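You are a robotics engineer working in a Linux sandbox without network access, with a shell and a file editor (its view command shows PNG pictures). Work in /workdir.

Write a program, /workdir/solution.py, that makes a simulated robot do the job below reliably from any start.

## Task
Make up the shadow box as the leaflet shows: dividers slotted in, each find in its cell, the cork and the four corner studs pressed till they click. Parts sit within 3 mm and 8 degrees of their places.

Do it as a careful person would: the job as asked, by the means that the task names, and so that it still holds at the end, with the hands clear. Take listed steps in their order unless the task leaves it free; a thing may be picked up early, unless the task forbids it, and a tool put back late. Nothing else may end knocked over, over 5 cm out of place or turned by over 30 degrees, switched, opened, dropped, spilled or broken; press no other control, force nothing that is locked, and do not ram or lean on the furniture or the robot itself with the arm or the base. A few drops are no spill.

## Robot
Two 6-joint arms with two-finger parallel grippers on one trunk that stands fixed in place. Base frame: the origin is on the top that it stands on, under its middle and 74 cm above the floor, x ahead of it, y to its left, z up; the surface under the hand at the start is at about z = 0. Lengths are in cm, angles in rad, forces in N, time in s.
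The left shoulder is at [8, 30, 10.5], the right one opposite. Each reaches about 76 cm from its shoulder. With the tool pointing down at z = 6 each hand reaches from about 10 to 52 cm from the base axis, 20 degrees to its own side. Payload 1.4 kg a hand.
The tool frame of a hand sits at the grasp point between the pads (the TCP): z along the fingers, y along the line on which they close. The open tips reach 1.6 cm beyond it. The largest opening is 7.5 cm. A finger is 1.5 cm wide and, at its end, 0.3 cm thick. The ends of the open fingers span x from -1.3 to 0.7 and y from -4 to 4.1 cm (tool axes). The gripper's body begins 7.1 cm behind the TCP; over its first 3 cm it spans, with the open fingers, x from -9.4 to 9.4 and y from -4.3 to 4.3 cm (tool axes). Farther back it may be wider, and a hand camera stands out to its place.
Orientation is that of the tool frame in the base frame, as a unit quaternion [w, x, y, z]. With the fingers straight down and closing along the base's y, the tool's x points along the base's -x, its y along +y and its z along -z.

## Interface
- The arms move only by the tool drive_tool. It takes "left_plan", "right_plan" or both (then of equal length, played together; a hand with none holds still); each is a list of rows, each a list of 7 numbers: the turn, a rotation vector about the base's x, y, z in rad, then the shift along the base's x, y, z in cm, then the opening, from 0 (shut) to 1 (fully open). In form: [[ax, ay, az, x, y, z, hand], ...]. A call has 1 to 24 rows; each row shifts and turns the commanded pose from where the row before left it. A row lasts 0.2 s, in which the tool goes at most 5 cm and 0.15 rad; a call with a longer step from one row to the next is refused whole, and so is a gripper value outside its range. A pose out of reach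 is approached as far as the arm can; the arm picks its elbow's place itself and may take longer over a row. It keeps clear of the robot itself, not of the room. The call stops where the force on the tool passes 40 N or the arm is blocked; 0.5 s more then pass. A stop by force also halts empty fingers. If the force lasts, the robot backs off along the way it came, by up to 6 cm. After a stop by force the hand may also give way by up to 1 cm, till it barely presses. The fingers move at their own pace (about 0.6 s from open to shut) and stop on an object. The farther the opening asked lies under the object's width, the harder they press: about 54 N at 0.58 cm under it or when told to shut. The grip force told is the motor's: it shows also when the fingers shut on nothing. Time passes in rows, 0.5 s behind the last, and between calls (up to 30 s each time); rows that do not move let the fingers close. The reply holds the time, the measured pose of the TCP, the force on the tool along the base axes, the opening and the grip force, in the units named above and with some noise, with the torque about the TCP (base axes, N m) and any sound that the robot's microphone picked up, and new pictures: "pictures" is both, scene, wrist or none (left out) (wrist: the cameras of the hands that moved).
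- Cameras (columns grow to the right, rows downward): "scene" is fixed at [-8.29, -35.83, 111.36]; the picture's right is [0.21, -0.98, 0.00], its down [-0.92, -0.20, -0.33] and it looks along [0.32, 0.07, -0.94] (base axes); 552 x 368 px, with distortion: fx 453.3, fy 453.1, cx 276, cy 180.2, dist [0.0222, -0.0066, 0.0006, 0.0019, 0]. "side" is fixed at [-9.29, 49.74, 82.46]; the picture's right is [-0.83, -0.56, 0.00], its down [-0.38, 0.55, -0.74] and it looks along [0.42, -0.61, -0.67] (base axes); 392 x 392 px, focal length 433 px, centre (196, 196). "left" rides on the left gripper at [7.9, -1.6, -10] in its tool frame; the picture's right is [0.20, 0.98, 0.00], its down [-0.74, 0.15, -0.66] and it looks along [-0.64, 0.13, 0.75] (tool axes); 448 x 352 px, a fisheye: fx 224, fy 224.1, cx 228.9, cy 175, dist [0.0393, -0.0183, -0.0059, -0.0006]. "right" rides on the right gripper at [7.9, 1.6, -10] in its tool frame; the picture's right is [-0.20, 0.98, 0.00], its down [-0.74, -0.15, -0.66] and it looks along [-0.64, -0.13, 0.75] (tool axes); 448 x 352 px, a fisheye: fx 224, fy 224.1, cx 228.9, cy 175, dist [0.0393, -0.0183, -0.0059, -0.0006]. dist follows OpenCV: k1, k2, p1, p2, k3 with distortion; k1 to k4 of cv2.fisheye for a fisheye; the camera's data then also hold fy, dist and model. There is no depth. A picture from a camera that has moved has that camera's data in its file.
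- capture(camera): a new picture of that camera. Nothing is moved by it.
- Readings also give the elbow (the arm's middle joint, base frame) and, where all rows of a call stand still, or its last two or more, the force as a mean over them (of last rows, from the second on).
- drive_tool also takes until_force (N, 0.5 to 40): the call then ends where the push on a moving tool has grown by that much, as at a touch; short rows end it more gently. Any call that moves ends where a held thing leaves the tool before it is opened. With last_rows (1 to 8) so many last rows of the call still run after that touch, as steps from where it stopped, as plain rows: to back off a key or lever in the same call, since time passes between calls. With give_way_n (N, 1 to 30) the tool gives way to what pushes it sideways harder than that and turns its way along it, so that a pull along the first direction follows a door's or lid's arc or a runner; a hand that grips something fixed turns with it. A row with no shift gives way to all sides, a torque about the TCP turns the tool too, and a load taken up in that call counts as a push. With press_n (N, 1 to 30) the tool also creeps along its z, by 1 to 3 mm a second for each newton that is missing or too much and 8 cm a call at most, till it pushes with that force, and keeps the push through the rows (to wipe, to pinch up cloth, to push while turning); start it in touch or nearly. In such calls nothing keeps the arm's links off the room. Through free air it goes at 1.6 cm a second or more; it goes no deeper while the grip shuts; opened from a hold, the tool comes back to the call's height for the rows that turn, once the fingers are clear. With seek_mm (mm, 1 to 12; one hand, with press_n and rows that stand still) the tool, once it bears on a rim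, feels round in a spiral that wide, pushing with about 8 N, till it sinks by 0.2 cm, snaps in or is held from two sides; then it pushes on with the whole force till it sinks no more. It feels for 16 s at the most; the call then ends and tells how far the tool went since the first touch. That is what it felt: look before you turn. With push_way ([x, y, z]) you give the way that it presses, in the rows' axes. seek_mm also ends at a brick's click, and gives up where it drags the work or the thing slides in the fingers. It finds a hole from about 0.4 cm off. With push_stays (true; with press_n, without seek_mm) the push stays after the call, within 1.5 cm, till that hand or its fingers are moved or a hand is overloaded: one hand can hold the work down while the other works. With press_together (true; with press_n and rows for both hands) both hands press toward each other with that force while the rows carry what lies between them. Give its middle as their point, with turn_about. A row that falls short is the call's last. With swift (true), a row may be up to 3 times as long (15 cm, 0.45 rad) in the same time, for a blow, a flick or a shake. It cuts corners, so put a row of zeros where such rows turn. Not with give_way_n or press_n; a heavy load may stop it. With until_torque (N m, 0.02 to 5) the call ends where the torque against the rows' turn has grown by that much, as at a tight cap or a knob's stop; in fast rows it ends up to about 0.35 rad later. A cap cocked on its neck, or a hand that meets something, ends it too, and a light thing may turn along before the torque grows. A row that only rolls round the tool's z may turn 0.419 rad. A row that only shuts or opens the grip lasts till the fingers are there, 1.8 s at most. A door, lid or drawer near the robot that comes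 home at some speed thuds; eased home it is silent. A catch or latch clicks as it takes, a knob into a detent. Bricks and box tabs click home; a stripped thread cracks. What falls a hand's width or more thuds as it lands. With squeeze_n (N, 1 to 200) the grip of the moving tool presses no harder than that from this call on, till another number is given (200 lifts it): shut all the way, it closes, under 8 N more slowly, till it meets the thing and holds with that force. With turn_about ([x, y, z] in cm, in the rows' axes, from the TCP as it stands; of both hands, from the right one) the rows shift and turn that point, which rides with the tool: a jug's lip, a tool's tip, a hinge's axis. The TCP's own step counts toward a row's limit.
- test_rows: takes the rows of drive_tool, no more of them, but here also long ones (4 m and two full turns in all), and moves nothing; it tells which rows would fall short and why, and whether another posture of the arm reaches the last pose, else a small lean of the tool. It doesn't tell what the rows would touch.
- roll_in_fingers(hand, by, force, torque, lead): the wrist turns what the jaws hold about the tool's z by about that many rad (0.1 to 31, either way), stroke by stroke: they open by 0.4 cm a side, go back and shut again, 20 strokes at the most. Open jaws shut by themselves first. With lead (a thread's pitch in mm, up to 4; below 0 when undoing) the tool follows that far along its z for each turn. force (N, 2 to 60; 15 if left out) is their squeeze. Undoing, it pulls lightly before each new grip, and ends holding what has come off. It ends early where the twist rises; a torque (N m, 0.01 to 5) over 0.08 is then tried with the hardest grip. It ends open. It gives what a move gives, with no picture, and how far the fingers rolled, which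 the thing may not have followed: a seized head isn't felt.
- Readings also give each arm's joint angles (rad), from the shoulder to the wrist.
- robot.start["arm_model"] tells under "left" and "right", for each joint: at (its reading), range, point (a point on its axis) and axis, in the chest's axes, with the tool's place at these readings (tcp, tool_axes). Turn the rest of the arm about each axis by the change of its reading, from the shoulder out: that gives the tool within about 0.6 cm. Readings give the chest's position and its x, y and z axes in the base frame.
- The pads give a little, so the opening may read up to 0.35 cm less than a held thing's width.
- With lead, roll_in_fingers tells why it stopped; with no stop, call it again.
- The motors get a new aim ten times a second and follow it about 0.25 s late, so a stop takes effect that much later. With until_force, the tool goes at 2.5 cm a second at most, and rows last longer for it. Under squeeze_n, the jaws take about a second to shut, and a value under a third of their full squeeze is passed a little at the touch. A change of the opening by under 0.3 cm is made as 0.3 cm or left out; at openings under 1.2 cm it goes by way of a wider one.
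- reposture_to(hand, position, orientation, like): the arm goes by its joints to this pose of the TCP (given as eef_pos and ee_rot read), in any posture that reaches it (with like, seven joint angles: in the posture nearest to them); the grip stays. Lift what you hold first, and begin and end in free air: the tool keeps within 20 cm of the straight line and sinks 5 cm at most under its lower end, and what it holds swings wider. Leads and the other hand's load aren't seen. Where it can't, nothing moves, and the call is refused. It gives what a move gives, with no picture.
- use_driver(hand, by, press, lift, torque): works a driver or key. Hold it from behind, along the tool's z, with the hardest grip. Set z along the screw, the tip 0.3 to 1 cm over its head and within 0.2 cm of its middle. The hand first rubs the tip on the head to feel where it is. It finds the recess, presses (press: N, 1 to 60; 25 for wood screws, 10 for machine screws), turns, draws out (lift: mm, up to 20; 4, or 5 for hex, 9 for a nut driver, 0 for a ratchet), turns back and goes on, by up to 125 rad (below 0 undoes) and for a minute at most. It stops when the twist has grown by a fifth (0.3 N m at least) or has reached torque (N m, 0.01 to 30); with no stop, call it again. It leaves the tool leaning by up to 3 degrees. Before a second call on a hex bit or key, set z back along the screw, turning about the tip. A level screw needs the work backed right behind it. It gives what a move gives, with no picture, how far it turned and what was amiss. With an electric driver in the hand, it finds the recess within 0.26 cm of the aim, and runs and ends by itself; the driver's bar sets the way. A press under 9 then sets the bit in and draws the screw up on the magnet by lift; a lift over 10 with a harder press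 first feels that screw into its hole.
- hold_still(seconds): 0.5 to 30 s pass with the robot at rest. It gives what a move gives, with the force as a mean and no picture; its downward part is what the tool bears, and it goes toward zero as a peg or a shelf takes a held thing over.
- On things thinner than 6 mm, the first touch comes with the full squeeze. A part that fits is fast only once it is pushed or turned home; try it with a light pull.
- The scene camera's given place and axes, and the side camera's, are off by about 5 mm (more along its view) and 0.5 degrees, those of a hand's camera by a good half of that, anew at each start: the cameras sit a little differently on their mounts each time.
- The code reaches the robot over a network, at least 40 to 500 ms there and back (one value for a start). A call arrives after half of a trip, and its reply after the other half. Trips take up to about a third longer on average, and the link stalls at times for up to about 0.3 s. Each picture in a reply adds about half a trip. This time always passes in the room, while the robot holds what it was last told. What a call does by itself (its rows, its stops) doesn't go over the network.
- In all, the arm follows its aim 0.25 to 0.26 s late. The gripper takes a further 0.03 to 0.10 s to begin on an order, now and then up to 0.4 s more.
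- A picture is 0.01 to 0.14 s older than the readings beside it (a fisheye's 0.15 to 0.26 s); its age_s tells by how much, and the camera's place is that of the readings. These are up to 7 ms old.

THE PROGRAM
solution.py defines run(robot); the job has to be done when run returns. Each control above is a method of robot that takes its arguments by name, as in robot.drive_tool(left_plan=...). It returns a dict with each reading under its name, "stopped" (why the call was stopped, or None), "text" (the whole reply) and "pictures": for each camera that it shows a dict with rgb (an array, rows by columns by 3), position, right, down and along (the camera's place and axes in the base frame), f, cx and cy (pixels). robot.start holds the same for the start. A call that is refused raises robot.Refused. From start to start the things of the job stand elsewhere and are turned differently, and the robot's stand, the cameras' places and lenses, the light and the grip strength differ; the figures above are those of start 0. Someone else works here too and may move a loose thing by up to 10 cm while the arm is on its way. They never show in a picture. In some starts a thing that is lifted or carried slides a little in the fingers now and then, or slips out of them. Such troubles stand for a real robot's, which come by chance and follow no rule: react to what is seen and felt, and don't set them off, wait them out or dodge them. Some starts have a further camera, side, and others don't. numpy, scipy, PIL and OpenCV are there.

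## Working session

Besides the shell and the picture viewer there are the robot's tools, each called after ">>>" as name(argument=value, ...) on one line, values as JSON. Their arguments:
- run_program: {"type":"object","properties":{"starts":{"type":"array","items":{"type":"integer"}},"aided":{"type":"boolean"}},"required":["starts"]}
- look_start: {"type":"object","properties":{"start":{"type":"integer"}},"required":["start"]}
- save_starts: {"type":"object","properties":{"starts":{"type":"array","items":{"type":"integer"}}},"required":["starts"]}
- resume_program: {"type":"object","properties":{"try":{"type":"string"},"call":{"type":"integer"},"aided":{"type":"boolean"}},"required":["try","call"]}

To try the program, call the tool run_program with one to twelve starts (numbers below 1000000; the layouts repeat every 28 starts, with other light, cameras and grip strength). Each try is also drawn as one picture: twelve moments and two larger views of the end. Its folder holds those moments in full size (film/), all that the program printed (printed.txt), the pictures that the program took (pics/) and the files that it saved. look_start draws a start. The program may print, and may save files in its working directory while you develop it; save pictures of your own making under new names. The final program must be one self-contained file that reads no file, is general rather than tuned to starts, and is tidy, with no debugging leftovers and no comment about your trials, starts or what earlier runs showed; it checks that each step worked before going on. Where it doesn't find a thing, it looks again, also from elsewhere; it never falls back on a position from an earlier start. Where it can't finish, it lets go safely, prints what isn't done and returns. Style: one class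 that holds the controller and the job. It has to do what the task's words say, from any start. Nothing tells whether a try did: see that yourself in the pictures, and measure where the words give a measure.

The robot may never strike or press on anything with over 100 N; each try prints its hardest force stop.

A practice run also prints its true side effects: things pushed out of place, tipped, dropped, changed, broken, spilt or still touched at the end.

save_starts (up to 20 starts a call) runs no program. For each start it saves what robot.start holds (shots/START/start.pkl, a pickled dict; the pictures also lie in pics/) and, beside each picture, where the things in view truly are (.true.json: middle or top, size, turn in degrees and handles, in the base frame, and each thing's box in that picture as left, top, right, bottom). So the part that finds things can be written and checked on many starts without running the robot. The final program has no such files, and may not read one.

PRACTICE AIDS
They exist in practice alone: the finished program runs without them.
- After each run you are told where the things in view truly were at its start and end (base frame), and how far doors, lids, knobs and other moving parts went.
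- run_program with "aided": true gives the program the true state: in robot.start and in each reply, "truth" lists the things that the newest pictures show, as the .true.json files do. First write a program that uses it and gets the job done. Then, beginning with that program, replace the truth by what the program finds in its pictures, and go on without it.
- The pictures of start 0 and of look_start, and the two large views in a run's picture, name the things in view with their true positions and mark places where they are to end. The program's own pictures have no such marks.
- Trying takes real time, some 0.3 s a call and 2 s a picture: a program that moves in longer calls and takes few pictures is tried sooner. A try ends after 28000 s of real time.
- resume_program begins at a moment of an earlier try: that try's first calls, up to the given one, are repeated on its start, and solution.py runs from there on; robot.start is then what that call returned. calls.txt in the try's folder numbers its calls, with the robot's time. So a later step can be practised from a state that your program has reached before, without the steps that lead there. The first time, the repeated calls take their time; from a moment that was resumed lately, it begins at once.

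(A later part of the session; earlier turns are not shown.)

```bash
cd /workdir; cat src/m_job.py
```

```text
# ------------------------------------------------------------------------------------ the controller

# The calibration state: per arm ten joint errors and the camera's [shift, turn] on its mount; then the box.
ERRORS = {"left": slice(0, 10), "right": slice(16, 26)}
MOUNT = {"left": slice(10, 16), "right": slice(26, 32)}
BOX_STATE = slice(32, 36)  # x, y, yaw, z
STATE_SPREAD = np.array(([0.03] * 6 + [0.015] * 4 + [0.2, 0.2, 0.45] + [0.005] * 3) * 2 + [1.5, 1.5, 0.06, 0.05])
ARM_NOISE = np.array([0.05] * 3 + [0.003] * 3)  # what the arm's model leaves unexplained, at the tool
CLEAR_HEIGHT = 5.2  # above everything that lies on the table
CARRY_HEIGHT = 5.9  # of a carried part's bottom
LEANS = np.array([0, 10, -10, 20, -20, 30, -30, 38, 45]) * DEG
GLIMPSED, FOUND = 0.3, 0.5  # the least ratings of a part seen from afar and from near by


class ShadowBoxJob:
    """Controls the two arms and does the job."""

    def __init__(self, robot):
        self.robot, self.reply = robot, robot.start
        self.aim = {hand: self.reading(hand) for hand in HANDS}
        self.grip = {hand: min(FULL_OPENING, self.reply[hand + "_opening"]) for hand in HANDS}
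        self.state, self.covariance = np.zeros(len(STATE_SPREAD)), np.diag(STATE_SPREAD ** 2)
        self.lag = {hand: np.zeros(6) for hand in HANDS}  # how far the joints come to rest short of their aim
        self.held = None  # the part in the fingers, its hand and its pose in the tool's axes
        self.views = []
        self.parts = [Record(kind=kind, pose=None, seat=None) for kind in KINDS for _ in kind.goals]
        self.unreachable = []  # (hand, joint angles) that the robot would not take
        self.mirages = []  # (kind, spot) where a part seemed to be and wasn't
        self.leaflet = self.table = self.rack = None

    # ---- where things are

    def reading(self, hand):
        return pose_from_reading(self.reply[hand + "_eef_pos"], self.reply[hand + "_ee_rot"])

    def angles(self, hand):
        """The joint angles by the motors, worked out from the finer reading of the tool's pose."""
        q = joints_for(hand, self.reading(hand))
        return np.delete(self.reply[hand + "_joint angles"], 2) if q is None else q

    def links(self, hand, q=None, state=None):
        q, state = self.angles(hand) if q is None else q, self.state if state is None else state
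        return forward(hand, q + joint_errors(state[ERRORS[hand]], q))

    def tool(self, hand, q=None, state=None):
        """The true pose of the tool."""
        return self.links(hand, q, state)[3]

    def mount(self, hand, state=None):
        """The camera's pose in the tool's axes."""
        return nudged(CAMERA[hand], (self.state if state is None else state)[MOUNT[hand]])

    def camera(self, hand, q=None, state=None):
        return self.tool(hand, q, state) @ self.mount(hand, state)

    def box(self, state=None):
        return flat_pose(*(self.state if state is None else state)[BOX_STATE])

    def angles_for(self, hand, T):
        """The motor angles that truly bring the tool to this pose, or None."""
        q = joints_for(hand, T)
        if q is None:
            return None
        errors = self.state[ERRORS[hand]]
        return q - joint_errors(errors, q - joint_errors(errors, q))

    def place_of(self, part):
        """Where a part stands, loose or in the box; None while it is held or not found."""
        return part.pose if part.seat is None else self.box() @ part.seat

    def obstacles(self, but=None):
        """The models and poses of what lies on the table."""
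        found = [(BOX, self.box()), (RACK, self.rack)] + [(part.kind.solid, self.place_of(part)) for part in self.parts if part is not but]
        return [(solid, where) for solid, where in found if where is not None]

    def gap_to_things(self, points, but=None):
        """Each point's distance from the nearest thing on the table, up to a few cm."""
        gaps = np.full(len(points), 6.0)
        for solid, where in self.obstacles(but):
            local = apply(inverse(where), points)
            if norm(local, axis=1).min() < solid.reach + 6:
                gaps = np.minimum(gaps, distance_to(solid, local))
        return gaps

    def clearance(self, hand, q, other_q=None):
        """The arm's least distance from the leaflet, the table's edge, the rest of the robot and things below."""
        links = self.links(hand, q)
        arm = link_spheres(links)
        spheres = np.vstack([arm, np.c_[apply(links[3], FINGER_SPHERES[:, :3]), FINGER_SPHERES[:, 3]]])
        low = arm[arm[:, 2] - arm[:, 3] < CLEAR_HEIGHT]
        if self.held and self.held.hand == hand:
            load = apply(links[3] @ self.held.pose, np.c_[np.linspace(-1, 1, 7) * self.held.part.kind.radius, np.zeros((7, 2))])
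            spheres = np.vstack([spheres, np.c_[load + (0, 0, 1), np.ones(7)]])
            low = np.vstack([low, np.c_[load, np.full(7, 0.6)][load[:, 2] < CLEAR_HEIGHT]])
        centres, radii = spheres[:, :3], spheres[:, 3]
        at_hand = np.r_[HAND_SPHERES, [True] * (len(spheres) - len(arm))]
        gaps = [leaflet_gap(apply(inverse(self.leaflet), centres)) - radii - 1,
                (self.table[:, 2] - centres[:, :2] @ self.table[:, :2].T).min(1) - radii,
                sphere_gaps(spheres, link_spheres(self.links(OTHER[hand], other_q))) - 1,
                sphere_gaps(spheres[at_hand], np.vstack([FIXED_SPHERES, arm[LINK_SPHERES[:, 0] == 0]]))]
        if len(low):
            gaps.append(np.minimum(low[:, 2], self.gap_to_things(low[:, :3])) - low[:, 3])
        return min(gap.min() for gap in gaps)

    # ---- moving

    def rows_through(self, hand, poses, step=4.9, turn_step=0.148):
        """The rows that lead from the hand's aim through these poses of its readings."""
        rows, last = [], self.aim[hand]
        for T in poses:
            turn, shift = turn_of(T @ inverse(last)), T[:3, 3] - last[:3, 3]
            count = int(max(norm(turn) / turn_step, norm(shift) / step)) + 1
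            rows += [[*(turn / count).tolist(), *(shift / count).tolist(), self.grip[hand] / FULL_OPENING]] * count
            last = T
        return rows

    def drive(self, hand, poses=(), grip=None, still=0, step=4.9, picture=False, **options):
        """Command the tool through these poses of its readings, at most step a row. Tells whether all rows ran."""
        self.grip[hand] = self.grip[hand] if grip is None else float(np.clip(grip, 0, FULL_OPENING))
        rows = self.rows_through(hand, poses, step)
        rows += [[0.0] * 6 + [self.grip[hand] / FULL_OPENING]] * max(still, not rows)
        while rows:
            batch, rows = rows[:24], rows[24:]
            shown = {"pictures": "wrist"} if picture and not rows else {}
            self.reply = self.robot.drive_tool(**{hand + "_plan": batch}, **shown, **options)
            if self.reply["stopped"] or "out of reach" in self.reply["text"]:
                self.aim[hand] = self.reading(hand)
                return False
        self.aim[hand] = poses[-1] if len(poses) else self.aim[hand]
        return True

    def in_reach(self, hand, path):
        """Whether the robot would take the arm through these joint angles."""
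        some = [path[i] for i in np.unique(np.linspace(0, len(path) - 1, 24).round().astype(int))]
        rows = self.rows_through(hand, [forward(hand, q)[3] for q in some], np.inf, np.inf)
        return "fall short" not in self.robot.test_rows(**{hand + "_plan": rows})["text"]

    def leg(self, hand, start, goal):
        """Joint angles, one set a row, that lead from start to goal with the tool's height changing evenly."""
        ends = [forward(hand, q)[3] for q in (start, goal)]
        probes = [forward(hand, start + (goal - start) * share)[3] for share in np.linspace(0, 1, 7)]
        steps = np.array([offset(a, b) for a, b in zip(probes, probes[1:])])
        count = int(6 * max(norm(steps[:, :3], axis=1).max() / 4, norm(steps[:, 3:], axis=1).max() / 0.14)) + 1
        shares = np.clip((np.arange(count + 1) + 0.5) / count, 0, 1)
        path = []
        for share in shares[:-1]:
            q = start + (goal - start) * share
            T = forward(hand, q)[3]
            dip = ends[0][2, 3] + (ends[1][2, 3] - ends[0][2, 3]) * share - T[2, 3]
            lifted = joints_for(hand, raised(T, dip)) if dip > 0 and T[2, 3] < 16 else q
            path.append(lifted if joint_margin(lifted) > 0.01 else q)
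        return path + [goal]

    def route(self, hand, start, goal, onward):
        """A clear path between two sets of joint angles, drawn in toward the shoulder where need be, or None."""
        def drawn_in(q, roll):
            return np.array([q[0], -0.12, 1.85, 1.41, np.pi / 2, roll])

        needed = min(0.0, self.clearance(hand, start), self.clearance(hand, goal)) - 0.3
        middle = (start + goal) / 2
        for stops in ([], [drawn_in(middle, middle[5])], [drawn_in(start, start[5])], [drawn_in(goal, goal[5])],
                      [drawn_in(start, start[5]), drawn_in(goal, goal[5])],
                      [np.r_[start[0], 0.1, 1.6, 1.2, np.pi / 2, start[5]], np.r_[goal[0], 0.1, 1.6, 1.2, np.pi / 2, goal[5]]]):
            corners = [start, *stops, goal]
            path = [q for a, b in zip(corners, corners[1:]) for q in self.leg(hand, a, b)]
            if all(self.clearance(hand, q) > needed for q in path) and self.in_reach(hand, [*path, *onward]):
                return path
        return None

    def travel(self, hand, goal, onward=(), **options):
        """Take the arm through free air to these joint angles, if it can go on to those onward. Tells whether it got there."""
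        path = self.route(hand, self.angles(hand), goal, onward)
        return path is not None and self.drive(hand, [forward(hand, q)[3] for q in path], **options)

    def park(self, hand):
        """Fold the arm up out of the other's way."""
        if self.reading(hand)[2, 3] > 40:
            return True
        return any(self.clearance(hand, q) > 0 and self.travel(hand, q)
                   for q in (PARKED + [azimuth, 0, 0, 0, 0, 0] for azimuth in (-0.3, 0, 0.4, -0.8)))

    def take_turn(self, hand):
        self.park(OTHER[hand])

    def glide(self, hand, T, **options):
        """Move straight to a true pose of the tool, allowing for the joints' lag."""
        q = self.angles_for(hand, T)
        return q is not None and self.drive(hand, [forward(hand, q + self.lag[hand])[3]], **options)

    def settle(self, hand, T, tolerance, lever=0.0, run_up=0.8):
        """Bring the tool to a true pose within tolerance, also at lever from it.

        The joints' friction leaves them short by an amount that depends on their way, so each try comes down
        on the pose in the same way, with every joint moving, and corrects the aim by what the last one missed.
        """
        goal, above = self.angles_for(hand, T), self.angles_for(hand, raised(T, run_up))
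        if goal is None or above is None:
            return False
        way = np.where(above - goal < -0.003, -1, 1) * np.maximum(abs(above - goal), 0.014)
        for attempt in range(5):
            aim = goal + self.lag[hand]
            if not self.drive(hand, [forward(hand, aim + way * share)[3] for share in (1, 1, 0.45, 0)], still=2):
                return False
            self.lag[hand] = np.clip(self.lag[hand] + (goal - self.angles(hand)) * (0.7 if attempt > 1 else 1), -0.04, 0.04)
            here = self.tool(hand)
            if norm([*(here[:3, 3] - T[:3, 3]) * (1, 1, 0.6), lever * turn_of(here @ inverse(T))[2]]) < tolerance * (1 + attempt / 4):
                break
        return True

    # ---- looking

    def view_of(self, name, picture):
        """A picture with what is needed to measure in it."""
        hand = name if name in HANDS else None
        view = Record(hand=hand, image=picture["rgb"].astype(np.float32), lens=lens_of(picture), gripper=None)
        view.tones = colours(view.image)
        if hand:
            view.q = self.angles(hand)
            view.camera = self.camera(hand)
            view.gripper = inverse(self.mount(hand)), self.reply[hand + "_opening"]
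        else:
            view.camera = pose_from_axes(picture["position"], [picture[axis] for axis in ("right", "down", "along")])
        arms = [link_spheres(self.links(side))[~HAND_SPHERES | (side != hand)] for side in HANDS]
        view.clear = clear_pixels(view.lens, view.camera, np.vstack([FIXED_SPHERES, *arms]), view.gripper)
        return view

    def look(self, name):
        """A new picture, or the one that came with the last move."""
        pictures = self.reply.get("pictures") or {}
        picture = pictures.pop(name, None) or self.robot.capture(camera=name)["pictures"][name]
        return self.view_of(name, picture)

    def look_from(self, hand, q, grip=None, onward=()):
        return self.look(hand) if self.travel(hand, q, onward, grip=grip, still=2, picture=True) else None

    def viewpoints(self, hand, heights):
        """Joint angles all round the arm from which its camera looks down on the table."""
        found = []
        side = -1 if hand == "left" else 1
        for azimuth in np.arange(-90, 106, 15) * DEG * side:
            for radius in (22, 29, 36, 42):
                place = SHOULDER[hand][:2] + radius * np.array([np.cos(azimuth), np.sin(azimuth)])
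                for yaw, lean in ((0, 0), (-50, -10), (50, -10), (-95, -20), (95, -20)):
                    options = (self.angles_for(hand, tool_pose((*place, z), azimuth + yaw * DEG, lean * DEG)) for z in heights)
                    q = next((q for q in options if joint_margin(q) > 0.07), None)
                    if q is not None and self.clearance(hand, q) > 2:
                        found.append(q)
        return found

    def shows(self, camera, view, points):
        """How well a camera at this pose, masked like the view, shows each point: 0 (not) to 1 (near, from above)."""
        local = apply(inverse(camera), points)
        distance = norm(local, axis=1)
        visible = sample(view.clear, project(view.lens, local)[None])[0] > 200
        return visible * np.clip((camera[2, 3] / distance - 0.5) * 4, 0, 1) * np.clip((55 - distance) / 15, 0, 1)

    def blank_view(self, hand, opening=FULL_OPENING):
        """The lens of a hand's camera and what the gripper leaves of its picture."""
        lens = next(view.lens for view in self.views if view.hand == hand)
        return Record(lens=lens, clear=clear_pixels(lens, np.eye(4), np.empty((0, 4)), (inverse(self.mount(hand)), opening)))

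    def sweep(self):
        """Picture all the table that the arms reach."""
        spots = GRID[::3, ::3].reshape(-1, 2)
        spots = np.c_[spots, np.zeros(len(spots))]
        nearest = np.min([norm(spots[:, :2] - SHOULDER[hand][:2], axis=1) for hand in HANDS], 0)
        behind = apply(inverse(self.leaflet), spots)
        spots = spots[(nearest > 8) & (nearest < 64) & (spots[:, 0] > -4) & (behind[:, 0] < np.where(abs(behind[:, 1]) < 21, 0, 14))
                      & ((self.table[:, 2] - spots[:, :2] @ self.table[:, :2].T).min(1) > 5)]
        options = []
        for hand in HANDS:
            blank = self.blank_view(hand)
            options += [(hand, q, self.shows(self.camera(hand, q), blank, spots)) for q in self.viewpoints(hand, (14.5, 13, 11))]
        wanted, chosen = np.ones(len(spots)), []
        while options and len(chosen) < 14:
            best = max(options, key=lambda option: option[2] @ wanted)
            if best[2] @ wanted < 10:
                break
            chosen.append(best)
            wanted *= 1 - 0.9 * best[2]
        for hand in HANDS:
            self.tour(hand, [q for side, q, _ in chosen if side == hand])

    def tour(self, hand, stops):
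        """Take a picture at each of these joint angles, the nearest first."""
        if stops:
            self.take_turn(hand)
        while stops:
            stops.sort(key=lambda q: norm(q - self.angles(hand)))
            view = self.look_from(hand, stops.pop(0), FULL_OPENING)
            self.views += [view] * (view is not None)

    # ---- calibration

    def learn(self, clues):
        self.state, self.covariance = estimate(self.state, self.covariance, clues, self.state)

    def finger_clue(self, hand):
        """Where the camera sits on its mount, from the open fingers, which stand still in its pictures."""
        views = [view for view in self.views if view.hand == hand and view.gripper[1] > FULL_OPENING - 0.1]
        image = np.median([view.image for view in views], 0)
        steady = Record(image=image, lens=views[0].lens, clear=np.full(image.shape[:2], 255, np.uint8))
        found = fit(steady, OPEN_FINGERS, inverse(CAMERA[hand]), [0.3] * 3 + [0.005] * 3, (8, 6, 4, 3, 2, 1.5))
        trust = found.information * (found.share > 0.6)
        return lambda state: offset(found.pose, inverse(self.mount(hand, state))), trust

    def fit_box(self, view, others=(), flipped=False):
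        """Fit the box in a hand's picture. The result also holds the clue that this gives on the state."""
        def expected(state):
            return inverse(self.camera(view.hand, view.q, state)) @ self.box(state)

        guess = expected(self.state)
        _, J = linearised(lambda state: offset(guess, expected(state)), self.state)
        from_tool = inverse(self.tool(view.hand, view.q)) @ self.box()
        _, K = linearised(lambda step: offset(from_tool, nudged(np.eye(4), step) @ from_tool), np.zeros(6))
        noise = K @ np.diag(ARM_NOISE ** 2) @ K.T
        spread = J @ self.covariance @ J.T + noise
        doubt = np.sqrt(np.trace(spread[:3, :3]) + 100 * np.trace(spread[3:, 3:]))
        guess = guess @ flat_pose(0, 0, np.pi * flipped)
        starts = [guess] if doubt < 0.5 else scan(view, BOX, guess, min(4.5, 3 * doubt), np.arange(-10, 11, 2.5) * DEG, 0.4)[:3]
        fits = [fit(view, BOX, guess, spread * 4, (8, 6, 5, 4, 3, 2, 1.5), start, others) for start in starts or [guess]]
        found = max(fits, key=lambda each: each.count)
        trust = np.linalg.inv(np.linalg.inv(found.information + 1e-3 * np.eye(6)) * 4 + noise)
        found.clue = lambda state: offset(found.pose, expected(state)), trust
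        found.good = found.share > 0.55 and found.count > 70
        return found

    def box_views(self, hand, count):
        """Joint angles, unlike each other, from which the hand's camera sees much of the box."""
        points = apply(self.box(), CELL_POINTS)
        blank = self.blank_view(hand)
        options = [(self.shows(camera, blank, points).mean() * min(1.0, 26 / norm(camera[:3, 3] - points.mean(0))), q)
                   for q in self.viewpoints(hand, (9, 7.5)) for camera in [self.camera(hand, q)]]
        chosen = []
        while options and len(chosen) < count:
            chosen.append(max(options, key=lambda o: o[0] * min([1.5] + [norm(o[1] - q) for q in chosen]) ** 0.5)[1])
        return chosen

    def calibrate(self):
        """Work out each arm's errors and the box's pose from pictures of the box and of the fingers."""
        mean, covariance = self.state.copy(), self.covariance
        fingers = [self.finger_clue(hand) for hand in HANDS]
        self.state, self.covariance = estimate(mean, covariance, fingers, self.state)
        views = [view for view in self.views if view.hand]
        votes = sum(self.fit_box(view, flipped=True).count - self.fit_box(view).count for view in self.best_of_box(views)[:4])
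        if votes > 0:
            mean[BOX_STATE][2] += np.pi
            self.state[BOX_STATE][2] += np.pi
        clues = {}
        for view in self.best_of_box(views) * 2:
            found = None if id(view) in clues else self.fit_box(view)
            if found and found.good:
                clues[id(view)] = view.hand, found.clue
                self.state, self.covariance = estimate(mean, covariance, fingers + [clue for _, clue in clues.values()], self.state)
        for view in views:
            view.camera = self.camera(view.hand, view.q)
        return {hand: sum(side == hand for side, _ in clues.values()) for hand in HANDS}

    def best_of_box(self, views):
        """The views that show a fair part of the box, the best first."""
        points = apply(self.box(), CELL_POINTS)
        rated = [(self.shows(view.camera, view, points).mean(), view) for view in views]
        return [view for share, view in sorted(rated, key=lambda pair: -pair[0]) if share > 0.2]

    def map_room(self):
        self.leaflet = find_leaflet(self.views)
        self.table = table_edge(self.views)

    def survey(self):
        """Find the leaflet, the table and the box, and calibrate both arms."""
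        self.views = [self.look(name) for name in list(self.reply["pictures"])]
        self.map_room()
        box = find_box(self.views)
        self.state[BOX_STATE] = *box[:2, 3], yaw_of(box), 0
        self.sweep()
        box = find_box(self.views)
        self.state[BOX_STATE] = *box[:2, 3], yaw_of(box), 0
        for hand in HANDS[::-1]:
            self.tour(hand, self.box_views(hand, 4))
        counts = self.calibrate()
        self.map_room()
        self.views = [view for view in self.views if view.hand]
        self.rack = find_rack(self.views, self.open_table(GRID, 4))
        self.take_stock(self.views)
        return counts
```

```bash
cd /workdir; cat src/o_plan.py src/p_pick.py src/q_put.py
```

```text
    # ---- planning

    def stance(self, hand, part, where, hold, in_box):
        """The best way for the hand to stand at a part at this pose, spun as the part allows, or None."""
        kind, options = part.kind, []
        blank = self.blank_view(hand, kind.width) if in_box else None
        for spin in kind.spins:
            T = where @ spin @ hold
            ends = [self.angles_for(hand, raised(T, lift)) for lift in (-0.3, CARRY_HEIGHT - where[2, 3] + 0.3)]
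            margin = min(joint_margin(q) for q in ends)
            if margin > 0.04 and all(side != hand or norm(q - ends[0]) > 0.3 for side, q in self.unreachable):
                cost = 0.06 / margin + 0.15 * ends[0][5] ** 2 + 0.5 * (ends[0][4] - np.pi / 2) ** 2
                if in_box:
                    cost += 0.3 / (0.03 + self.shows(T @ self.mount(hand), blank, apply(self.box(), CELL_POINTS)).mean())
                options.append((cost, spin, T, ends))
        best = None
        for cost, spin, T, ends in sorted(options, key=lambda option: option[0]):
            if best and cost > best.cost:
                break
            room = min(self.clearance(hand, q, PARKED) for q in ends)
            if room < 0.2:
                continue
            for spare, price in ((2.0, 0), (1.3, 0.2), (0.8, 0.6)):
                gap = self.gap_to_things(apply(T, finger_cloud(kind.width + spare)), part).min()
                total = cost + price + max(0.0, 1.5 - room) + 3 * max(0.0, 0.45 - gap)
                if gap > (0.05 if in_box else 0.2) and (best is None or total < best.cost):
                    best = Record(cost=total, spin=spin, opening=kind.width + spare)
        return best

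    def plans_between(self, part, source, targets, in_box, hands=HANDS):
        """The best plan that takes a part from the source pose to one of the target poses with one hand, or None."""
        best = None
        for lean in LEANS:
            price = 4 * lean ** 2
            for hand in hands:
                for hold in (hold_pose(part.kind, each, lean) for each in part.kind.holds):
                    if best and best.cost < price + 1.5:
                        return best
                    pick = self.stance(hand, part, source, hold, False)
                    for index, target in enumerate(targets if pick else []):
                        put = self.stance(hand, part, target, hold, in_box)
                        if put and (best is None or price + pick.cost + put.cost < best.cost):
                            best = Record(cost=price + pick.cost + put.cost, part=part, hand=hand, hold=hold, pick=pick, put=put,
                                          index=index, target=target, seat=None)
        return best

    def free_seats(self, kind):
        return [seat for seat in kind.goals if not any(part.seat is seat for part in self.parts)]

    def direct_plan(self, part, source):
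        seats = self.free_seats(part.kind)
        plan = self.plans_between(part, source, [self.box() @ seat for seat in seats], True)
        if plan:
            plan.seat = seats[plan.index]
        return plan

    def relay_plan(self, part):
        """A plan that sets a part down on the table where it can be taken on to its seat, or None."""
        kind, seat = part.kind, self.box() @ self.free_seats(part.kind)[0]
        spots = GRID[::2, ::2].reshape(-1, 2)
        spots = spots[self.open_table(spots, kind.radius + 2.5)]
        spots = spots[self.gap_to_things(np.c_[spots, np.full(len(spots), 0.25)], part) > min(5.9, kind.radius + 2.5)]
        options = []
        for first in HANDS:
            for second in HANDS:
                ends = ((first, part.pose), (second, seat))
                reaches = [norm(where[:2, 3] - SHOULDER[hand][:2]) for hand, where in ends]
                strain = sum((np.maximum(reach - 42, 0) / 4) ** 2 + (norm(spots - SHOULDER[hand][:2], axis=1) - np.clip(reach, 28, 40)) ** 2 / 30
                             for (hand, _), reach in zip(ends, reaches))
                options += [(strain[i], first, spots[i]) for i in np.argsort(strain)[:12] if max(reaches) < 68]
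        for _, hand, spot in sorted(options, key=lambda option: option[0]):
            for yaw in np.arange(0, kind.period, np.pi / 4) if kind.period > 1 else [0]:
                where = flat_pose(*spot, yaw)
                plan = self.plans_between(part, part.pose, [where], False, [hand])
                if plan and self.direct_plan(part, where):
                    return plan
        return None

    def plan_for(self, parts):
        """The best next move for one of these parts of one kind."""
        plans = [plan for plan in (self.direct_plan(part, part.pose) for part in parts) if plan]
        return min(plans, key=lambda plan: plan.cost) if plans else next(filter(None, map(self.relay_plan, parts)), None)

    # ---- picking up

    def hover(self, hand, T, height, grip=None):
        """Go to a height above a pose of the tool and take a picture; None where the arm can't get there."""
        self.take_turn(hand)
        high, low = self.angles_for(hand, raised(T, height)), self.angles_for(hand, T)
        view = None if high is None or low is None else self.look_from(hand, high, grip, [low])
        if view is None and low is not None:
            self.unreachable.append((hand, low))
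        return view

    def sight(self, part, view):
        """Check in a near view that a part and its neighbours stand where they were seen. Tells whether the part does."""
        seen = False
        for each in self.parts:
            if each.pose is not None and norm(each.pose[:2, 3] - part.pose[:2, 3]) < (7 if each.kind.radius < 3 else 0.1):
                found = self.measure(each, view, each.pose, 2.0, np.pi if each.kind.radius < 3 else 0.08)
                twins = [other.pose for other in self.parts if other.kind is each.kind and other is not each and other.pose is not None]
                if found.rating > FOUND and all(norm(twin[:2, 3] - found.place[:2, 3]) > 1 for twin in twins):
                    each.pose = levelled(found.place, found.place[2, 3] if each.kind.racked else each.pose[2, 3])
                    seen |= each is part
        return seen

    def feel_table(self, hand, T):
        """Let the open fingers down on the table, expected at tool pose T. Returns how much higher it lies, or None."""
        if not self.settle(hand, raised(T, 0.9), 0.3):
            return None
        for depth in (0.55, 1.0, 1.45):
            if not self.glide(hand, raised(T, -depth), step=0.5, still=1, picture=True):
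                return None
            height = self.tool(hand)[2, 3] - T[2, 3]
            if height + depth > 0.3:
                return height
        return None

    def rise(self, hand, height=CARRY_HEIGHT, **options):
        """Go straight up till the fingers and what they hold are at this height."""
        T = self.tool(hand)
        lowest = (T @ self.held.pose)[2, 3] if self.held else apply(T, TIP_CORNERS)[:, 2].min()
        while lowest < height and joint_margin(self.angles_for(hand, raised(T, height - lowest))) < 0.01:
            T = shifted(T, np.r_[SHOULDER[hand][:2] - T[:2, 3], 0] * 0.01)
            height -= 0.05
        return lowest >= height or self.glide(hand, raised(T, height - lowest), **{"step": 1.6, **options})

    def pick_up(self, plan):
        """Take the plan's part in the fingers and lift it. Tells whether it is held."""
        hand, part, kind = plan.hand, plan.part, plan.part.kind
        grip, planned = plan.pick.spin @ plan.hold, part.pose
        view = self.hover(hand, part.pose @ grip, CARRY_HEIGHT - part.pose[2, 3], plan.pick.opening)
        if view is None:
            return False
        if not self.sight(part, view):
            self.look_again(part, view)
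            return False
        part.pose = min((part.pose @ spin for spin in kind.spins), key=lambda where: abs(offset(planned, where)[5]))
        if self.gap_to_things(apply(part.pose @ grip, finger_cloud(plan.pick.opening)), part).min() < 0.1 \
                or (abs(offset(planned, part.pose)) > (1.5, 1.5, 1, 1, 1, 0.2)).any():
            return False
        where = part.pose
        if kind.racked:
            arrived = self.settle(hand, raised(where @ grip, 0.3), 0.15)
        else:
            height = self.feel_table(hand, raised(where @ grip, -kind.band[0]))
            arrived = height is not None and height < 0.55
            where = raised(where, height or 0)
        found = self.measure(part, self.look(hand), where, 0.6, 0.05, 0.1 if kind.racked else 0.02) if arrived else None
        if found and found.rating > GLIMPSED:
            where = levelled(found.place, found.place[2, 3] if kind.racked else where[2, 3])
            if self.settle(hand, where @ grip, 0.08) and self.close_on(plan, where):
                part.pose = None
                if self.rise(hand, step=0.9 if kind.racked else 1.6) and self.holding():
                    return True
                self.lose(hand)
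                return False
        self.drive(hand, grip=plan.pick.opening)
        self.rise(hand)
        return False

    def close_on(self, plan, where):
        """Shut the fingers on a part at this pose. Tells whether they hold something of its width."""
        hand, kind = plan.hand, plan.part.kind
        self.drive(hand, grip=0, still=2, squeeze_n=200 if kind.pressed or kind.racked else 25)
        ideal = inverse(plan.pick.spin @ plan.hold)
        shift = (inverse(self.tool(hand)) @ where)[:3, 3] - ideal[:3, 3]
        self.held = Record(part=plan.part, hand=hand, pose=shifted(ideal, shift * (1, 0, 1)), grip=inverse(ideal))
        if not self.holding():
            self.held = None
        return self.held is not None

    def holding(self):
        width, opening = self.held.part.kind.width, self.reply[self.held.hand + "_opening"]
        return max(0.1, width - 0.55) < opening < width + 0.3

    def lose(self, hand):
        """Give up the part in the fingers, which has slipped out, and look for it below them."""
        part, where = self.held.part, levelled(self.tool(hand) @ self.held.pose)
        self.held, part.pose = None, where
        self.rise(hand)
        self.drive(hand, grip=FULL_OPENING, squeeze_n=200)
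        self.look_again(part, self.look(hand))

    def look_again(self, part, view):
        """Find a part that isn't where it was expected: round that place, then all over the table."""
        expected = part.pose
        if not self.search([part], [view], expected):
            self.mirages.append((part.kind, expected[:2, 3]))
            self.search([part], self.views)

    # ---- putting in

    def fit_held(self, view):
        """Correct the held part's pose in the tool's axes by a picture. Returns the fit."""
        held, mount = self.held, self.mount(self.held.hand)
        pinch = inverse(held.pose) @ pose(turn=(0, 0, 0))
        level = flat_pose(*held.grip[:2, 3], np.arctan2(-held.grip[0, 1], held.grip[1, 1]), held.part.kind.band[1] - 0.4)
        _, J = linearised(lambda step: offset(np.eye(4), nudged(level, step) @ inverse(level)), np.zeros(6))
        spread = J @ np.diag(np.array([0.1, 0.03, 0.025, 0.006, 0.012, 0.01 if held.part.kind.period else 1e-4]) ** 2) @ J.T
        found = fit(view, held.part.kind.solid, inverse(mount) @ held.pose, spread, (4, 3, 2, 1.5))
        found.held = mount @ found.pose
        return found

    def sight_box(self, view):
        """The box's pose as this picture shows it, or None."""
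        others = [(solid, T) for solid, T in self.others_in(view) if solid is not BOX]
        if self.held:
            others.append((self.held.part.kind.solid, inverse(self.mount(view.hand)) @ self.held.pose))
        self.covariance[BOX_STATE, BOX_STATE] += np.diag([0.05, 0.05, 0.003, 0]) ** 2
        found = self.fit_box(view, others)
        if not found.good:
            return None
        self.learn([found.clue])
        return self.camera(view.hand, view.q) @ found.pose

    def insert(self, plan):
        """Bring the held part into its seat. Tells whether it is there."""
        hand, kind, held = plan.hand, plan.part.kind, self.held
        seat = plan.seat @ plan.put.spin @ inverse(plan.pick.spin)
        depth = kind.entry - seat[2, 3]
        view = self.hover(hand, self.box() @ seat @ inverse(held.pose), CARRY_HEIGHT - seat[2, 3])
        box = self.sight_box(view) if view and self.holding() else None
        if box is None:
            return False
        grasp = self.fit_held(view).held
        lever = kind.radius * kind.racked
        for attempt in range(9):
            if not self.settle(hand, raised(box @ seat, depth + 0.3) @ inverse(grasp), 0.04, lever):
                return False
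            view = self.look(hand)
            box, grasp = self.sight_box(view), self.fit_held(view).held
            if box is None:
                return False
            miss = offset(box @ seat, self.tool(hand) @ grasp)
            if norm([*miss[:2], lever * miss[5]]) > 0.06 + 0.01 * attempt:
                continue
            first = max(depth - 0.55, -0.35)
            self.glide(hand, raised(box @ seat, first) @ inverse(grasp), step=0.3, still=1)
            if offset(box @ seat, self.tool(hand) @ grasp)[2] < max(depth - 0.22, 0.12):
                self.glide(hand, raised(box @ seat, -0.45) @ inverse(grasp), step=0.5, still=1)
                if offset(box @ seat, self.tool(hand) @ grasp)[2] < 0.2 or kind.pressed:
                    if kind.pressed:
                        self.drive(hand, still=10, press_n=25, push_way=[0, 0, -1])
                    return True
        return False

    def let_go(self, plan, opening):
        """Ease the push, open the fingers and leave upward."""
        hand = plan.hand
        self.glide(hand, self.tool(hand))
        where = self.tool(hand) @ self.held.pose
        self.drive(hand, grip=opening, still=1)
        self.held = None
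        self.rise(hand, step=1.0, still=1, picture=True)
        return where

    def set_down(self, plan):
        """Set the held part down on the table at the plan's target. Tells whether it stands there."""
        hand = plan.hand
        T = plan.target @ plan.put.spin @ inverse(plan.pick.spin) @ inverse(self.held.pose)
        if not (self.hover(hand, T, CARRY_HEIGHT) and self.holding() and self.feel_table(hand, T) is not None):
            return False
        plan.part.pose = levelled(self.let_go(plan, plan.put.opening))
        return True

    def seated(self, part, view):
        """Whether a picture shows the part in its seat."""
        box = self.sight_box(view)
        if box is None:
            return False
        expected = inverse(self.camera(view.hand, view.q)) @ box @ part.seat
        others = self.others_in(view, part)
        found = fit(view, part.kind.solid, expected, [0.15, 0.15, 0.1, 0.02, 0.02, 0.1 if part.kind.period else 1e-4], (4, 3, 2, 1.5), others=others)
        part.check = found, offset(expected, found.pose)
        return found.share > 0.5 and norm(offset(expected, found.pose)[:3]) < 0.25

    def install(self, kind):
        """Put all parts of a kind in their seats. Tells whether they are."""
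        for _ in range(5 * len(kind.goals)):
            parts = [part for part in self.parts if part.kind is kind and part.seat is None]
            if not parts:
                return True
            plan = self.plan_for([part for part in parts if part.pose is not None])
            if plan is None:
                return False
            if not self.pick_up(plan):
                continue
            if plan.seat is None:
                self.set_down(plan)
            elif self.insert(plan):
                self.let_go(plan, plan.put.opening)
                plan.part.seat = plan.seat
                self.seated(plan.part, self.look(plan.hand))
            else:
                return False
        return False
```

```bash
cd /workdir; cat tools/dev.py tools/replay.py tools/show.py tools/trace.py tools/plantest.py; ls runs | tail -20; ls; free -m; nproc
```

```text
# dev helpers: recording robot wrapper and replay
from lib import *
class Rec:
    """wraps the robot, logs calls and replies (with pictures) to calls.pkl"""
    def __init__(s,robot):
        s.r=robot; s.Refused=robot.Refused; s.f=open('calls.pkl','wb'); s.start=robot.start; s.n=0; s.truth={}
        pickle.dump(('start',{},robot.start),s.f); s.f.flush()
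    def __getattr__(s,name):
        def call(**k):
            r=getattr(s.r,name)(**k); s.n+=1; pickle.dump((name,k,r),s.f); s.f.flush(); return r
        return call
def calls(path):
    f=open(path,'rb'); out=[]
    while True:
        try: out.append(pickle.load(f))
        except (EOFError,pickle.UnpicklingError): return out
class Fake:
    """kinematic stand-in that returns the start pictures"""
    class Refused(Exception): pass
    def __init__(s,n):
        s.start=pickle.load(open(f'/workdir/shots/{n}/start.pkl','rb')); s.pics=dict(s.start['pictures']); s.d=dict(s.start); s.t=0
        s.T={h:pose_from_reading(s.d[h+'_eef_pos'],s.d[h+'_ee_rot']) for h in HANDS}
    def drive_tool(s,pictures=None,**k):
        from scipy.spatial.transform import Rotation as R
        for h in HANDS:
            for r in k.get(h+'_plan',[]):
                assert norm(r[:3])<=.15 and norm(r[3:6])<=5
                T=s.T[h].copy(); T[:3,:3]=pose(turn=r[:3])[:3,:3]@T[:3,:3]; T[:3,3]+=r[3:6]; s.T[h]=T; s.t+=.2
                if joint_margin(joints_for(h,T))<0: print('LIMIT',h,joints_for(h,T))
            s.d[h+'_eef_pos']=s.T[h][:3,3].tolist(); s.d[h+'_ee_rot']=np.roll(R.from_matrix(s.T[h][:3,:3]).as_quat(),1).tolist()
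        s.t+=.8
        return {**s.d,'time':s.t,'stopped':None,'text':'','pictures':dict(s.pics) if pictures else {}}
    def capture(s,camera): return {'pictures':dict(s.pics)}
class Replay:
    """returns the recorded replies in order, whatever is asked"""
    class Refused(Exception): pass
        s.c=calls(path); s.start=s.c[0][2]; s.i=0
    def __getattr__(s,name):
        def call(**k):
            s.i+=1
            assert s.c[s.i][0]==name,(s.i,s.c[s.i][0],name)
            return s.c[s.i][2]
        return call
def load_views(run):
    """a job with all recorded pictures as views (uncalibrated)"""
    R=Replay(f'/workdir/runs/{run}/calls.pkl'); job=ShadowBoxJob(R); job.views=[]
    for i,(name,k,r) in enumerate(R.c):
        if name!='capture': job.reply=r
        for n,p in (r.get('pictures') or {}).items():
            v=job.view_of(n,p); v.call=i; v.name=n; v.truth=r.get('truth'); v.reply=job.reply; job.views.append(v)
    job.calls=R.c
    return job
def bgr(view): return np.clip(view.image,0,255).astype(np.uint8)[...,::-1].copy()
def calibrated(run,fresh=False):
    job=load_views(run); f=f'/workdir/runs/{run}/cal.pkl'
    if os.path.exists(f) and not fresh: job.state,job.covariance,job.leaflet,job.table=pickle.load(open(f,'rb'))
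    else:
        allv=job.views; job.views=allv[:23]; job.map_room(); box=find_box(job.views); job.state[BOX_STATE]=*box[:2,3],yaw_of(box),0
        job.views=allv; job.calibrate(); job.views=allv[:23]; job.map_room(); job.views=allv
        pickle.dump((job.state,job.covariance,job.leaflet,job.table),open(f,'wb'))
    for v in job.views:
        if v.hand: v.camera=job.camera(v.hand,v.q); v.gripper=(inverse(job.mount(v.hand)),v.gripper[1])
    return job
# helpers to look at recorded runs with the job's state from the snapshots
from dev import *
import glob,re
def snaps(run): return sorted((int(re.search(r'snap_(\d+)',f).group(1)),f) for f in glob.glob(f'/workdir/runs/{run}/snap_*'))
_C={}
def calls_of(run):
    if run not in _C: _C.clear(); _C[run]=calls(f'/workdir/runs/{run}/calls.pkl')
    return _C[run]
def job_at(run,n,after=False):
    C=calls_of(run); S=snaps(run); f=([f for m,f in S if m>=n] or [S[-1][1]])[0] if after else [f for m,f in S if m<n][-1]
    job=ShadowBoxJob(Record(start=C[0][2])); d=pickle.load(open(f,'rb')); job.__dict__.update(d)
    for p in job.parts:
        k=[k for k in KINDS if k.name==p.kind.name][0]
        if p.seat is not None: p.seat=min(k.goals,key=lambda g:norm(g[:2,3]-p.seat[:2,3]))
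        p.kind=k
    return job
def view_at(job,run,n):
    C=calls_of(run); m=n
    while 'time' not in C[m][2]: m-=1
    job.reply=C[m][2]
    while not C[n][2].get('pictures'): n-=1
    name,p=list(C[n][2]['pictures'].items())[0]; return job.view_of(name,p)
def log_of(run):
    out=[]; kind=hand=None
    for l in open(f'/workdir/runs/{run}/log.txt'):
        m=re.match(r'#(\d+) t\d+ +(.*)',l)
        if not m: continue
        p=re.match(r'PLAN (.*) (left|right) lean',m.group(2))
        if p: kind=[k for k in KINDS if k.name==p.group(1)][0]; hand=p.group(2)
        out.append((int(m.group(1)),m.group(2),kind,hand))
    return out
def fits_of(run): return calls(f'/workdir/runs/{run}/fits.pkl')
# show.py RUN out.png scale half n1 n2 ... : pictures of calls with the logged fits
from dev import *
def fits(run):
    try: return calls(f'/workdir/runs/{run}/fits.pkl')
    except FileNotFoundError: return []
def picture(C,n):
    while not C[n][2].get('pictures'): n-=1
    return list(C[n][2]['pictures'].items())[0]
def shown(run,ns,s,half,box=True,marks=True):
    C=calls(f'/workdir/runs/{run}/calls.pkl'); F=fits(run); out=[]
    for n in ns:
        name,p=picture(C,n); v=Record(image=p['rgb'].astype(np.float32),lens=lens_of(p)); v.clear=np.full(v.image.shape[:2],255,np.uint8)
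        im=cv2.resize(bgr(v),None,fx=s,fy=s,interpolation=cv2.INTER_CUBIC); c=project(v.lens,inverse(CAMERA[name])[:3,3]+[0,0,0]) if name in HANDS else (200,180)
        c=project(v.lens,apply(inverse(CAMERA[name]),[0,0,1.8]))
        for m,nm,hand,gr,items in F:
            if m==n and marks:
                v.clear=clear_pixels(v.lens,np.eye(4),np.empty((0,4)),gr)
                for it,col in zip(items,[(255,255,0),(0,255,255)]):
                    if it and (box or col[0]): draw(v,it[0],it[1],s,it[2],im,col,r=9)
                if nm=='seated': c=project(v.lens,items[0][1][:3,3])
        im=crop(im,c,s,half) if half else im[::-1,::-1].copy()
        cv2.putText(im,str(n),(3,14),0,.5,(255,255,255),1); out.append(im)
    return out
if __name__=='__main__':
    run,s,half,cols=sys.argv[1],float(sys.argv[2]),int(sys.argv[3]),int(sys.argv[4])
    ims=shown(run,[int(a) for a in sys.argv[5:]],s,half,box=not os.environ.get('NOBOX'),marks=not os.environ.get('BARE'))
    while len(ims)%cols: ims.append(ims[0]*0)
    cv2.imwrite('/workdir/v/a.png',np.vstack([np.hstack(ims[i:i+cols]) for i in range(0,len(ims),cols)]))
from dev import *
C=calls(f'/workdir/runs/{sys.argv[1]}/calls.pkl')
for n in range(int(sys.argv[2]),min(len(C),int(sys.argv[3])+1)):
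    name,k,r=C[n]
    if name=='drive_tool':
        h='left' if 'left_plan' in k else 'right'; rows=np.array(k[h+'_plan'])
        print(n,'t%.1f'%r['time'],h[0],len(rows),'rows',rows[:,3:6].sum(0).round(2),'g%.1f'%(rows[-1,6]*7.5),{a:b for a,b in k.items() if 'plan' not in a and a!='pictures'} or '','->',r[h+'_eef_pos'],'F',r.get(h+'_mean force',r[h+'_force']),'o',r[h+'_opening'],r['stopped'] or '',r.get('heard',''))
    elif name!='test_rows': print(n,name)
import sys; sys.path.insert(0,'/workdir/tools')
from findtest import *
import glob
def studs_of(job,n):
    """rough stud places from the scene picture"""
    return []
for n in map(int,sys.argv[1:]):
    t=time.process_time(); R=Fake(n); job=ShadowBoxJob(R); job.views=[job.look(k) for k in list(job.reply['pictures'])]; job.map_room()
    tr={}
    for f in glob.glob(f'/workdir/shots/{n}/pics/*true.json'):
        d=json.load(open(f)); d=d if isinstance(d,list) else d.get('things',d)
        for x in d: tr[(x['name'],round(x['centre'][0]),round(x['centre'][1]))]=x
    tr=list(tr.values()); b=[x for x in tr if x['name']=='shadow box'][0]
    job.state[BOX_STATE]=*b['centre'][:2],b['yaw']*DEG,0
    job.table=np.array([[1,0,75.],[-1,0,20],[0,1,90],[0,-1,90]])
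    out=[]
    for k in KINDS:
        xs=[x for x in tr if NAME.get(x['name'],x['name'])==k.name]
        for p,x in zip([p for p in job.parts if p.kind is k],xs): p.pose=flat_pose(*x['centre'][:2],x['yaw']*DEG,x['foot_top_z'][0])
    sd=[p.pose for p in job.parts if p.kind.name=='short divider' and p.pose is not None]
    if len(sd)==3:
        ld=job.parts[0].pose; c=np.mean([s[:2,3] for s in sd],0); sd.sort(key=lambda s:norm(s[:2,3]-ld[:2,3])); u=sd[0][:2,3]-sd[2][:2,3]; job.rack=flat_pose(*(c+u/4),yaw_of(sd[0]))
    for k in KINDS:
        for it in range(12):
            ps=[p for p in job.parts if p.kind is k and p.seat is None and p.pose is not None]
            if not ps: break
            pl=job.plan_for(ps)
            if pl is None: out.append(k.name.upper()+'!'+str(ps[0].pose[:2,3].round())); break
            lean=np.arcsin(norm(pl.hold[:2,2]))/DEG
            out.append(f"{pl.hand[0]}{lean:.0f}"+('*'+k.name if pl.seat is None else '')+(f'({k.name} {pl.cost:.0f})' if pl.cost>6 else ''))
            if pl.seat is None: pl.part.pose=pl.target
            else: pl.part.seat=pl.seat
    print(n,'box %.0f,%.0f,%.0f'%(*b['centre'][:2],b['yaw']),'cpu %.0f'%(time.process_time()-t),' '.join(out),flush=True)
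010_start6
010_start7
011_start0
011_start1
011_start2
011_start3
012_start4
012_start5
012_start8
012_start9
013_start0
013_start11
014_start0
014_start2
015_start1
015_start3
015_start4
015_start5
015_start6
015_start7
build
pics
runs
shots
solution.py
src
start0
tools
v
               total        used        free      shared  buff/cache   available
Mem:            3984         327        3287          13         593        3657
Swap:              0           0           0
2
```

```bash
cd /workdir; ls v | head -50; ls runs/015_start5; df -h /workdir | tail -1; cut -c1-150 runs/015_start5/log.txt | tail -60
```

```text
a.png
b.png
c.png
cal1.pkl
cal2.pkl
col.pkl
finger.pkl
hover.pkl
calls.pkl
calls.txt
film
film.png
fits.pkl
log.txt
pics
printed.txt
snap_110_plan.pkl
snap_143_plan.pkl
snap_176_plan.pkl
snap_185_plan.pkl
snap_187_plan.pkl
snap_213_plan.pkl
snap_248_plan.pkl
snap_268_plan.pkl
snap_307_plan.pkl
snap_352_plan.pkl
snap_374_plan.pkl
snap_405_plan.pkl
snap_434_plan.pkl
snap_440_plan.pkl
snap_445_plan.pkl
snap_451_plan.pkl
snap_456_plan.pkl
snap_462_plan.pkl
snap_46_plan.pkl
snap_522_plan.pkl
snap_537_plan.pkl
snap_564_plan.pkl
snap_83_plan.pkl
solution.py
/dev/vda        252G  2.5G   79G   4% /
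#555 t969  settle True n 5 err [-0.03 -0.01 -0.04] [3 2 -3] lag [1 -4 -8 7 -1 -2]
#556 t969  box share 0.88 n 292 [-0.09 0.09 -0.05] [0 2 -2]
#556 t969  held share 0.93 n 115 [-0.00 -0.12 0.01] [-11 0 -5]
#558 t974  settle True n 2 err [0.01 0.04 0.03] [4 -2 0] lag [-2 -3 -13 10 -3 -3]
#559 t974  box share 0.90 n 298 [-0.03 0.01 -0.03] [0 1 -2]
#559 t974  held share 0.93 n 115 [-0.00 -0.12 0.01] [-12 1 -6]
#560 t976  glide err [0.05 -0.03 0.32] F [-1 -1 0]
#561 t977  glide err [0.05 -0.03 0.49] F [1 -1 0]
#561 t977 insert True
#562 t978  glide err [-0.00 -0.02 -0.05] F [0 2 -0]
#564 t981  glide err [0.08 -0.10 0.04] F [-0 -1 -1]
#564 t981  box share 0.87 n 315 [-0.01 0.04 -0.04] [1 -1 4]
#564 t981 SEATED mask True share 0.92 n 127 [-0.03 0.05 0.06] [-13 1 0]
#564 t981 PLAN corner stud left lean 10 cost 1.6 from [34 16] to [15 -1]  open 3.25 3.25
#568 t994  measure corner stud 0.84 [-0.03 0.08 -0.04 -0.00]
#569 t996  settle True n 1 err [0.00 0.01 0.05] [-2 -0 5] lag [-6 4 1 -3 -1 -6]
#570 t998  glide err [-0.04 0.04 0.44] F [-0 0 5]
#570 t998  table -0.11
#570 t998  measure corner stud 0.44 [0.55 0.16 -0.00 0.00]
#574 t1006  settle True n 4 err [0.02 -0.03 0.10] [1 -0 -1] lag [-5 7 -2 -2 1 1]
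#575 t1007  close True 1.19 55.2 [0.01 0.00 0.04]
#576 t1009  glide err [-0.15 0.10 -0.71] F [-1 1 -2]
#576 t1009 pick True
#578 t1012  box share 0.77 n 263 [0.26 -0.09 -0.02] [2 -8 -1]
#578 t1012  held share 0.55 n 6 [-0.04 0.00 -0.00] [-0 -0 0]
#580 t1016  settle True n 2 err [-0.02 -0.05 -0.00] [1 3 -2] lag [-6 1 -1 0 1 -2]
#581 t1016  box share 0.79 n 213 [0.06 -0.09 -0.02] [5 -8 3]
#581 t1016  held share 0.45 n 5 [-0.04 0.01 -0.00] [-0 0 0]
#586 t1026  settle True n 5 err [0.08 0.07 0.01] [4 3 6] lag [-3 0 4 -3 3 -4]
#587 t1026  box share 0.79 n 223 [0.08 -0.03 -0.04] [5 -10 2]
#587 t1026  held share 0.51 n 5 [-0.04 0.01 -0.00] [-0 0 0]
#590 t1032  settle True n 3 err [-0.01 -0.05 0.02] [4 -2 -4] lag [-3 -0 5 -3 2 -1]
#591 t1032  box share 0.75 n 201 [0.08 -0.02 -0.01] [4 -7 0]
#591 t1032  held share 0.50 n 5 [-0.05 0.01 -0.00] [-0 0 0]
#592 t1034  glide err [-0.04 0.04 0.66] F [0 -2 6]
#596 t1042  settle True n 4 err [0.06 0.01 0.04] [0 -0 -1] lag [-5 1 -0 -1 1 -2]
#597 t1042  box share 0.78 n 205 [0.03 0.02 0.01] [6 -6 -2]
#597 t1042  held share 0.52 n 5 [-0.04 0.01 -0.00] [-0 0 0]
#598 t1044  glide err [0.02 -0.03 0.64] F [0 -1 6]
#600 t1048  settle True n 2 err [-0.04 0.00 0.02] [-2 -1 5] lag [-4 -1 2 0 4 -6]
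#601 t1048  box share 0.74 n 205 [0.04 -0.03 0.02] [5 -7 -0]
#601 t1048  held share 0.61 n 6 [-0.04 0.01 -0.00] [-0 0 0]
#602 t1050  glide err [-0.04 -0.01 0.61] F [-1 1 4]
#607 t1060  settle True n 5 err [-0.01 -0.01 0.09] [2 1 3] lag [-4 1 3 -5 2 -2]
#608 t1060  box share 0.78 n 211 [0.06 0.01 0.02] [6 -6 -1]
#608 t1060  held share 0.54 n 5 [-0.04 0.01 -0.00] [-0 0 0]
#609 t1062  glide err [-0.01 0.07 0.62] F [2 -2 7]
#611 t1066  settle True n 2 err [0.01 0.03 -0.04] [-5 4 4] lag [0 3 1 0 6 -2]
#612 t1066  box share 0.78 n 208 [0.06 -0.00 -0.01] [6 -7 -2]
#612 t1066  held share 0.54 n 5 [-0.03 0.01 -0.00] [-0 0 0]
#613 t1068  glide err [0.02 0.08 0.61] F [0 1 6]
#617 t1076  settle True n 4 err [-0.03 0.04 -0.02] [-4 1 -5] lag [-4 4 -3 -0 3 -3]
#618 t1076  box share 0.80 n 208 [0.06 0.01 -0.03] [6 -6 -2]
#618 t1076  held share 0.43 n 4 [-0.03 0.01 -0.00] [-0 0 0]
#619 t1078  glide err [-0.05 0.07 0.64] F [-0 0 4]
#622 t1084  settle True n 3 err [-0.04 0.00 0.04] [-2 1 -3] lag [-5 2 3 -6 2 -4]
#623 t1084  box share 0.77 n 205 [0.04 -0.01 -0.03] [5 -6 -1]
#623 t1084  held share 0.54 n 5 [-0.04 0.01 -0.00] [-0 -0 0]
#624 t1086  glide err [-0.03 -0.00 0.65] F [-1 -1 6]
#624 t1086 insert False
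```

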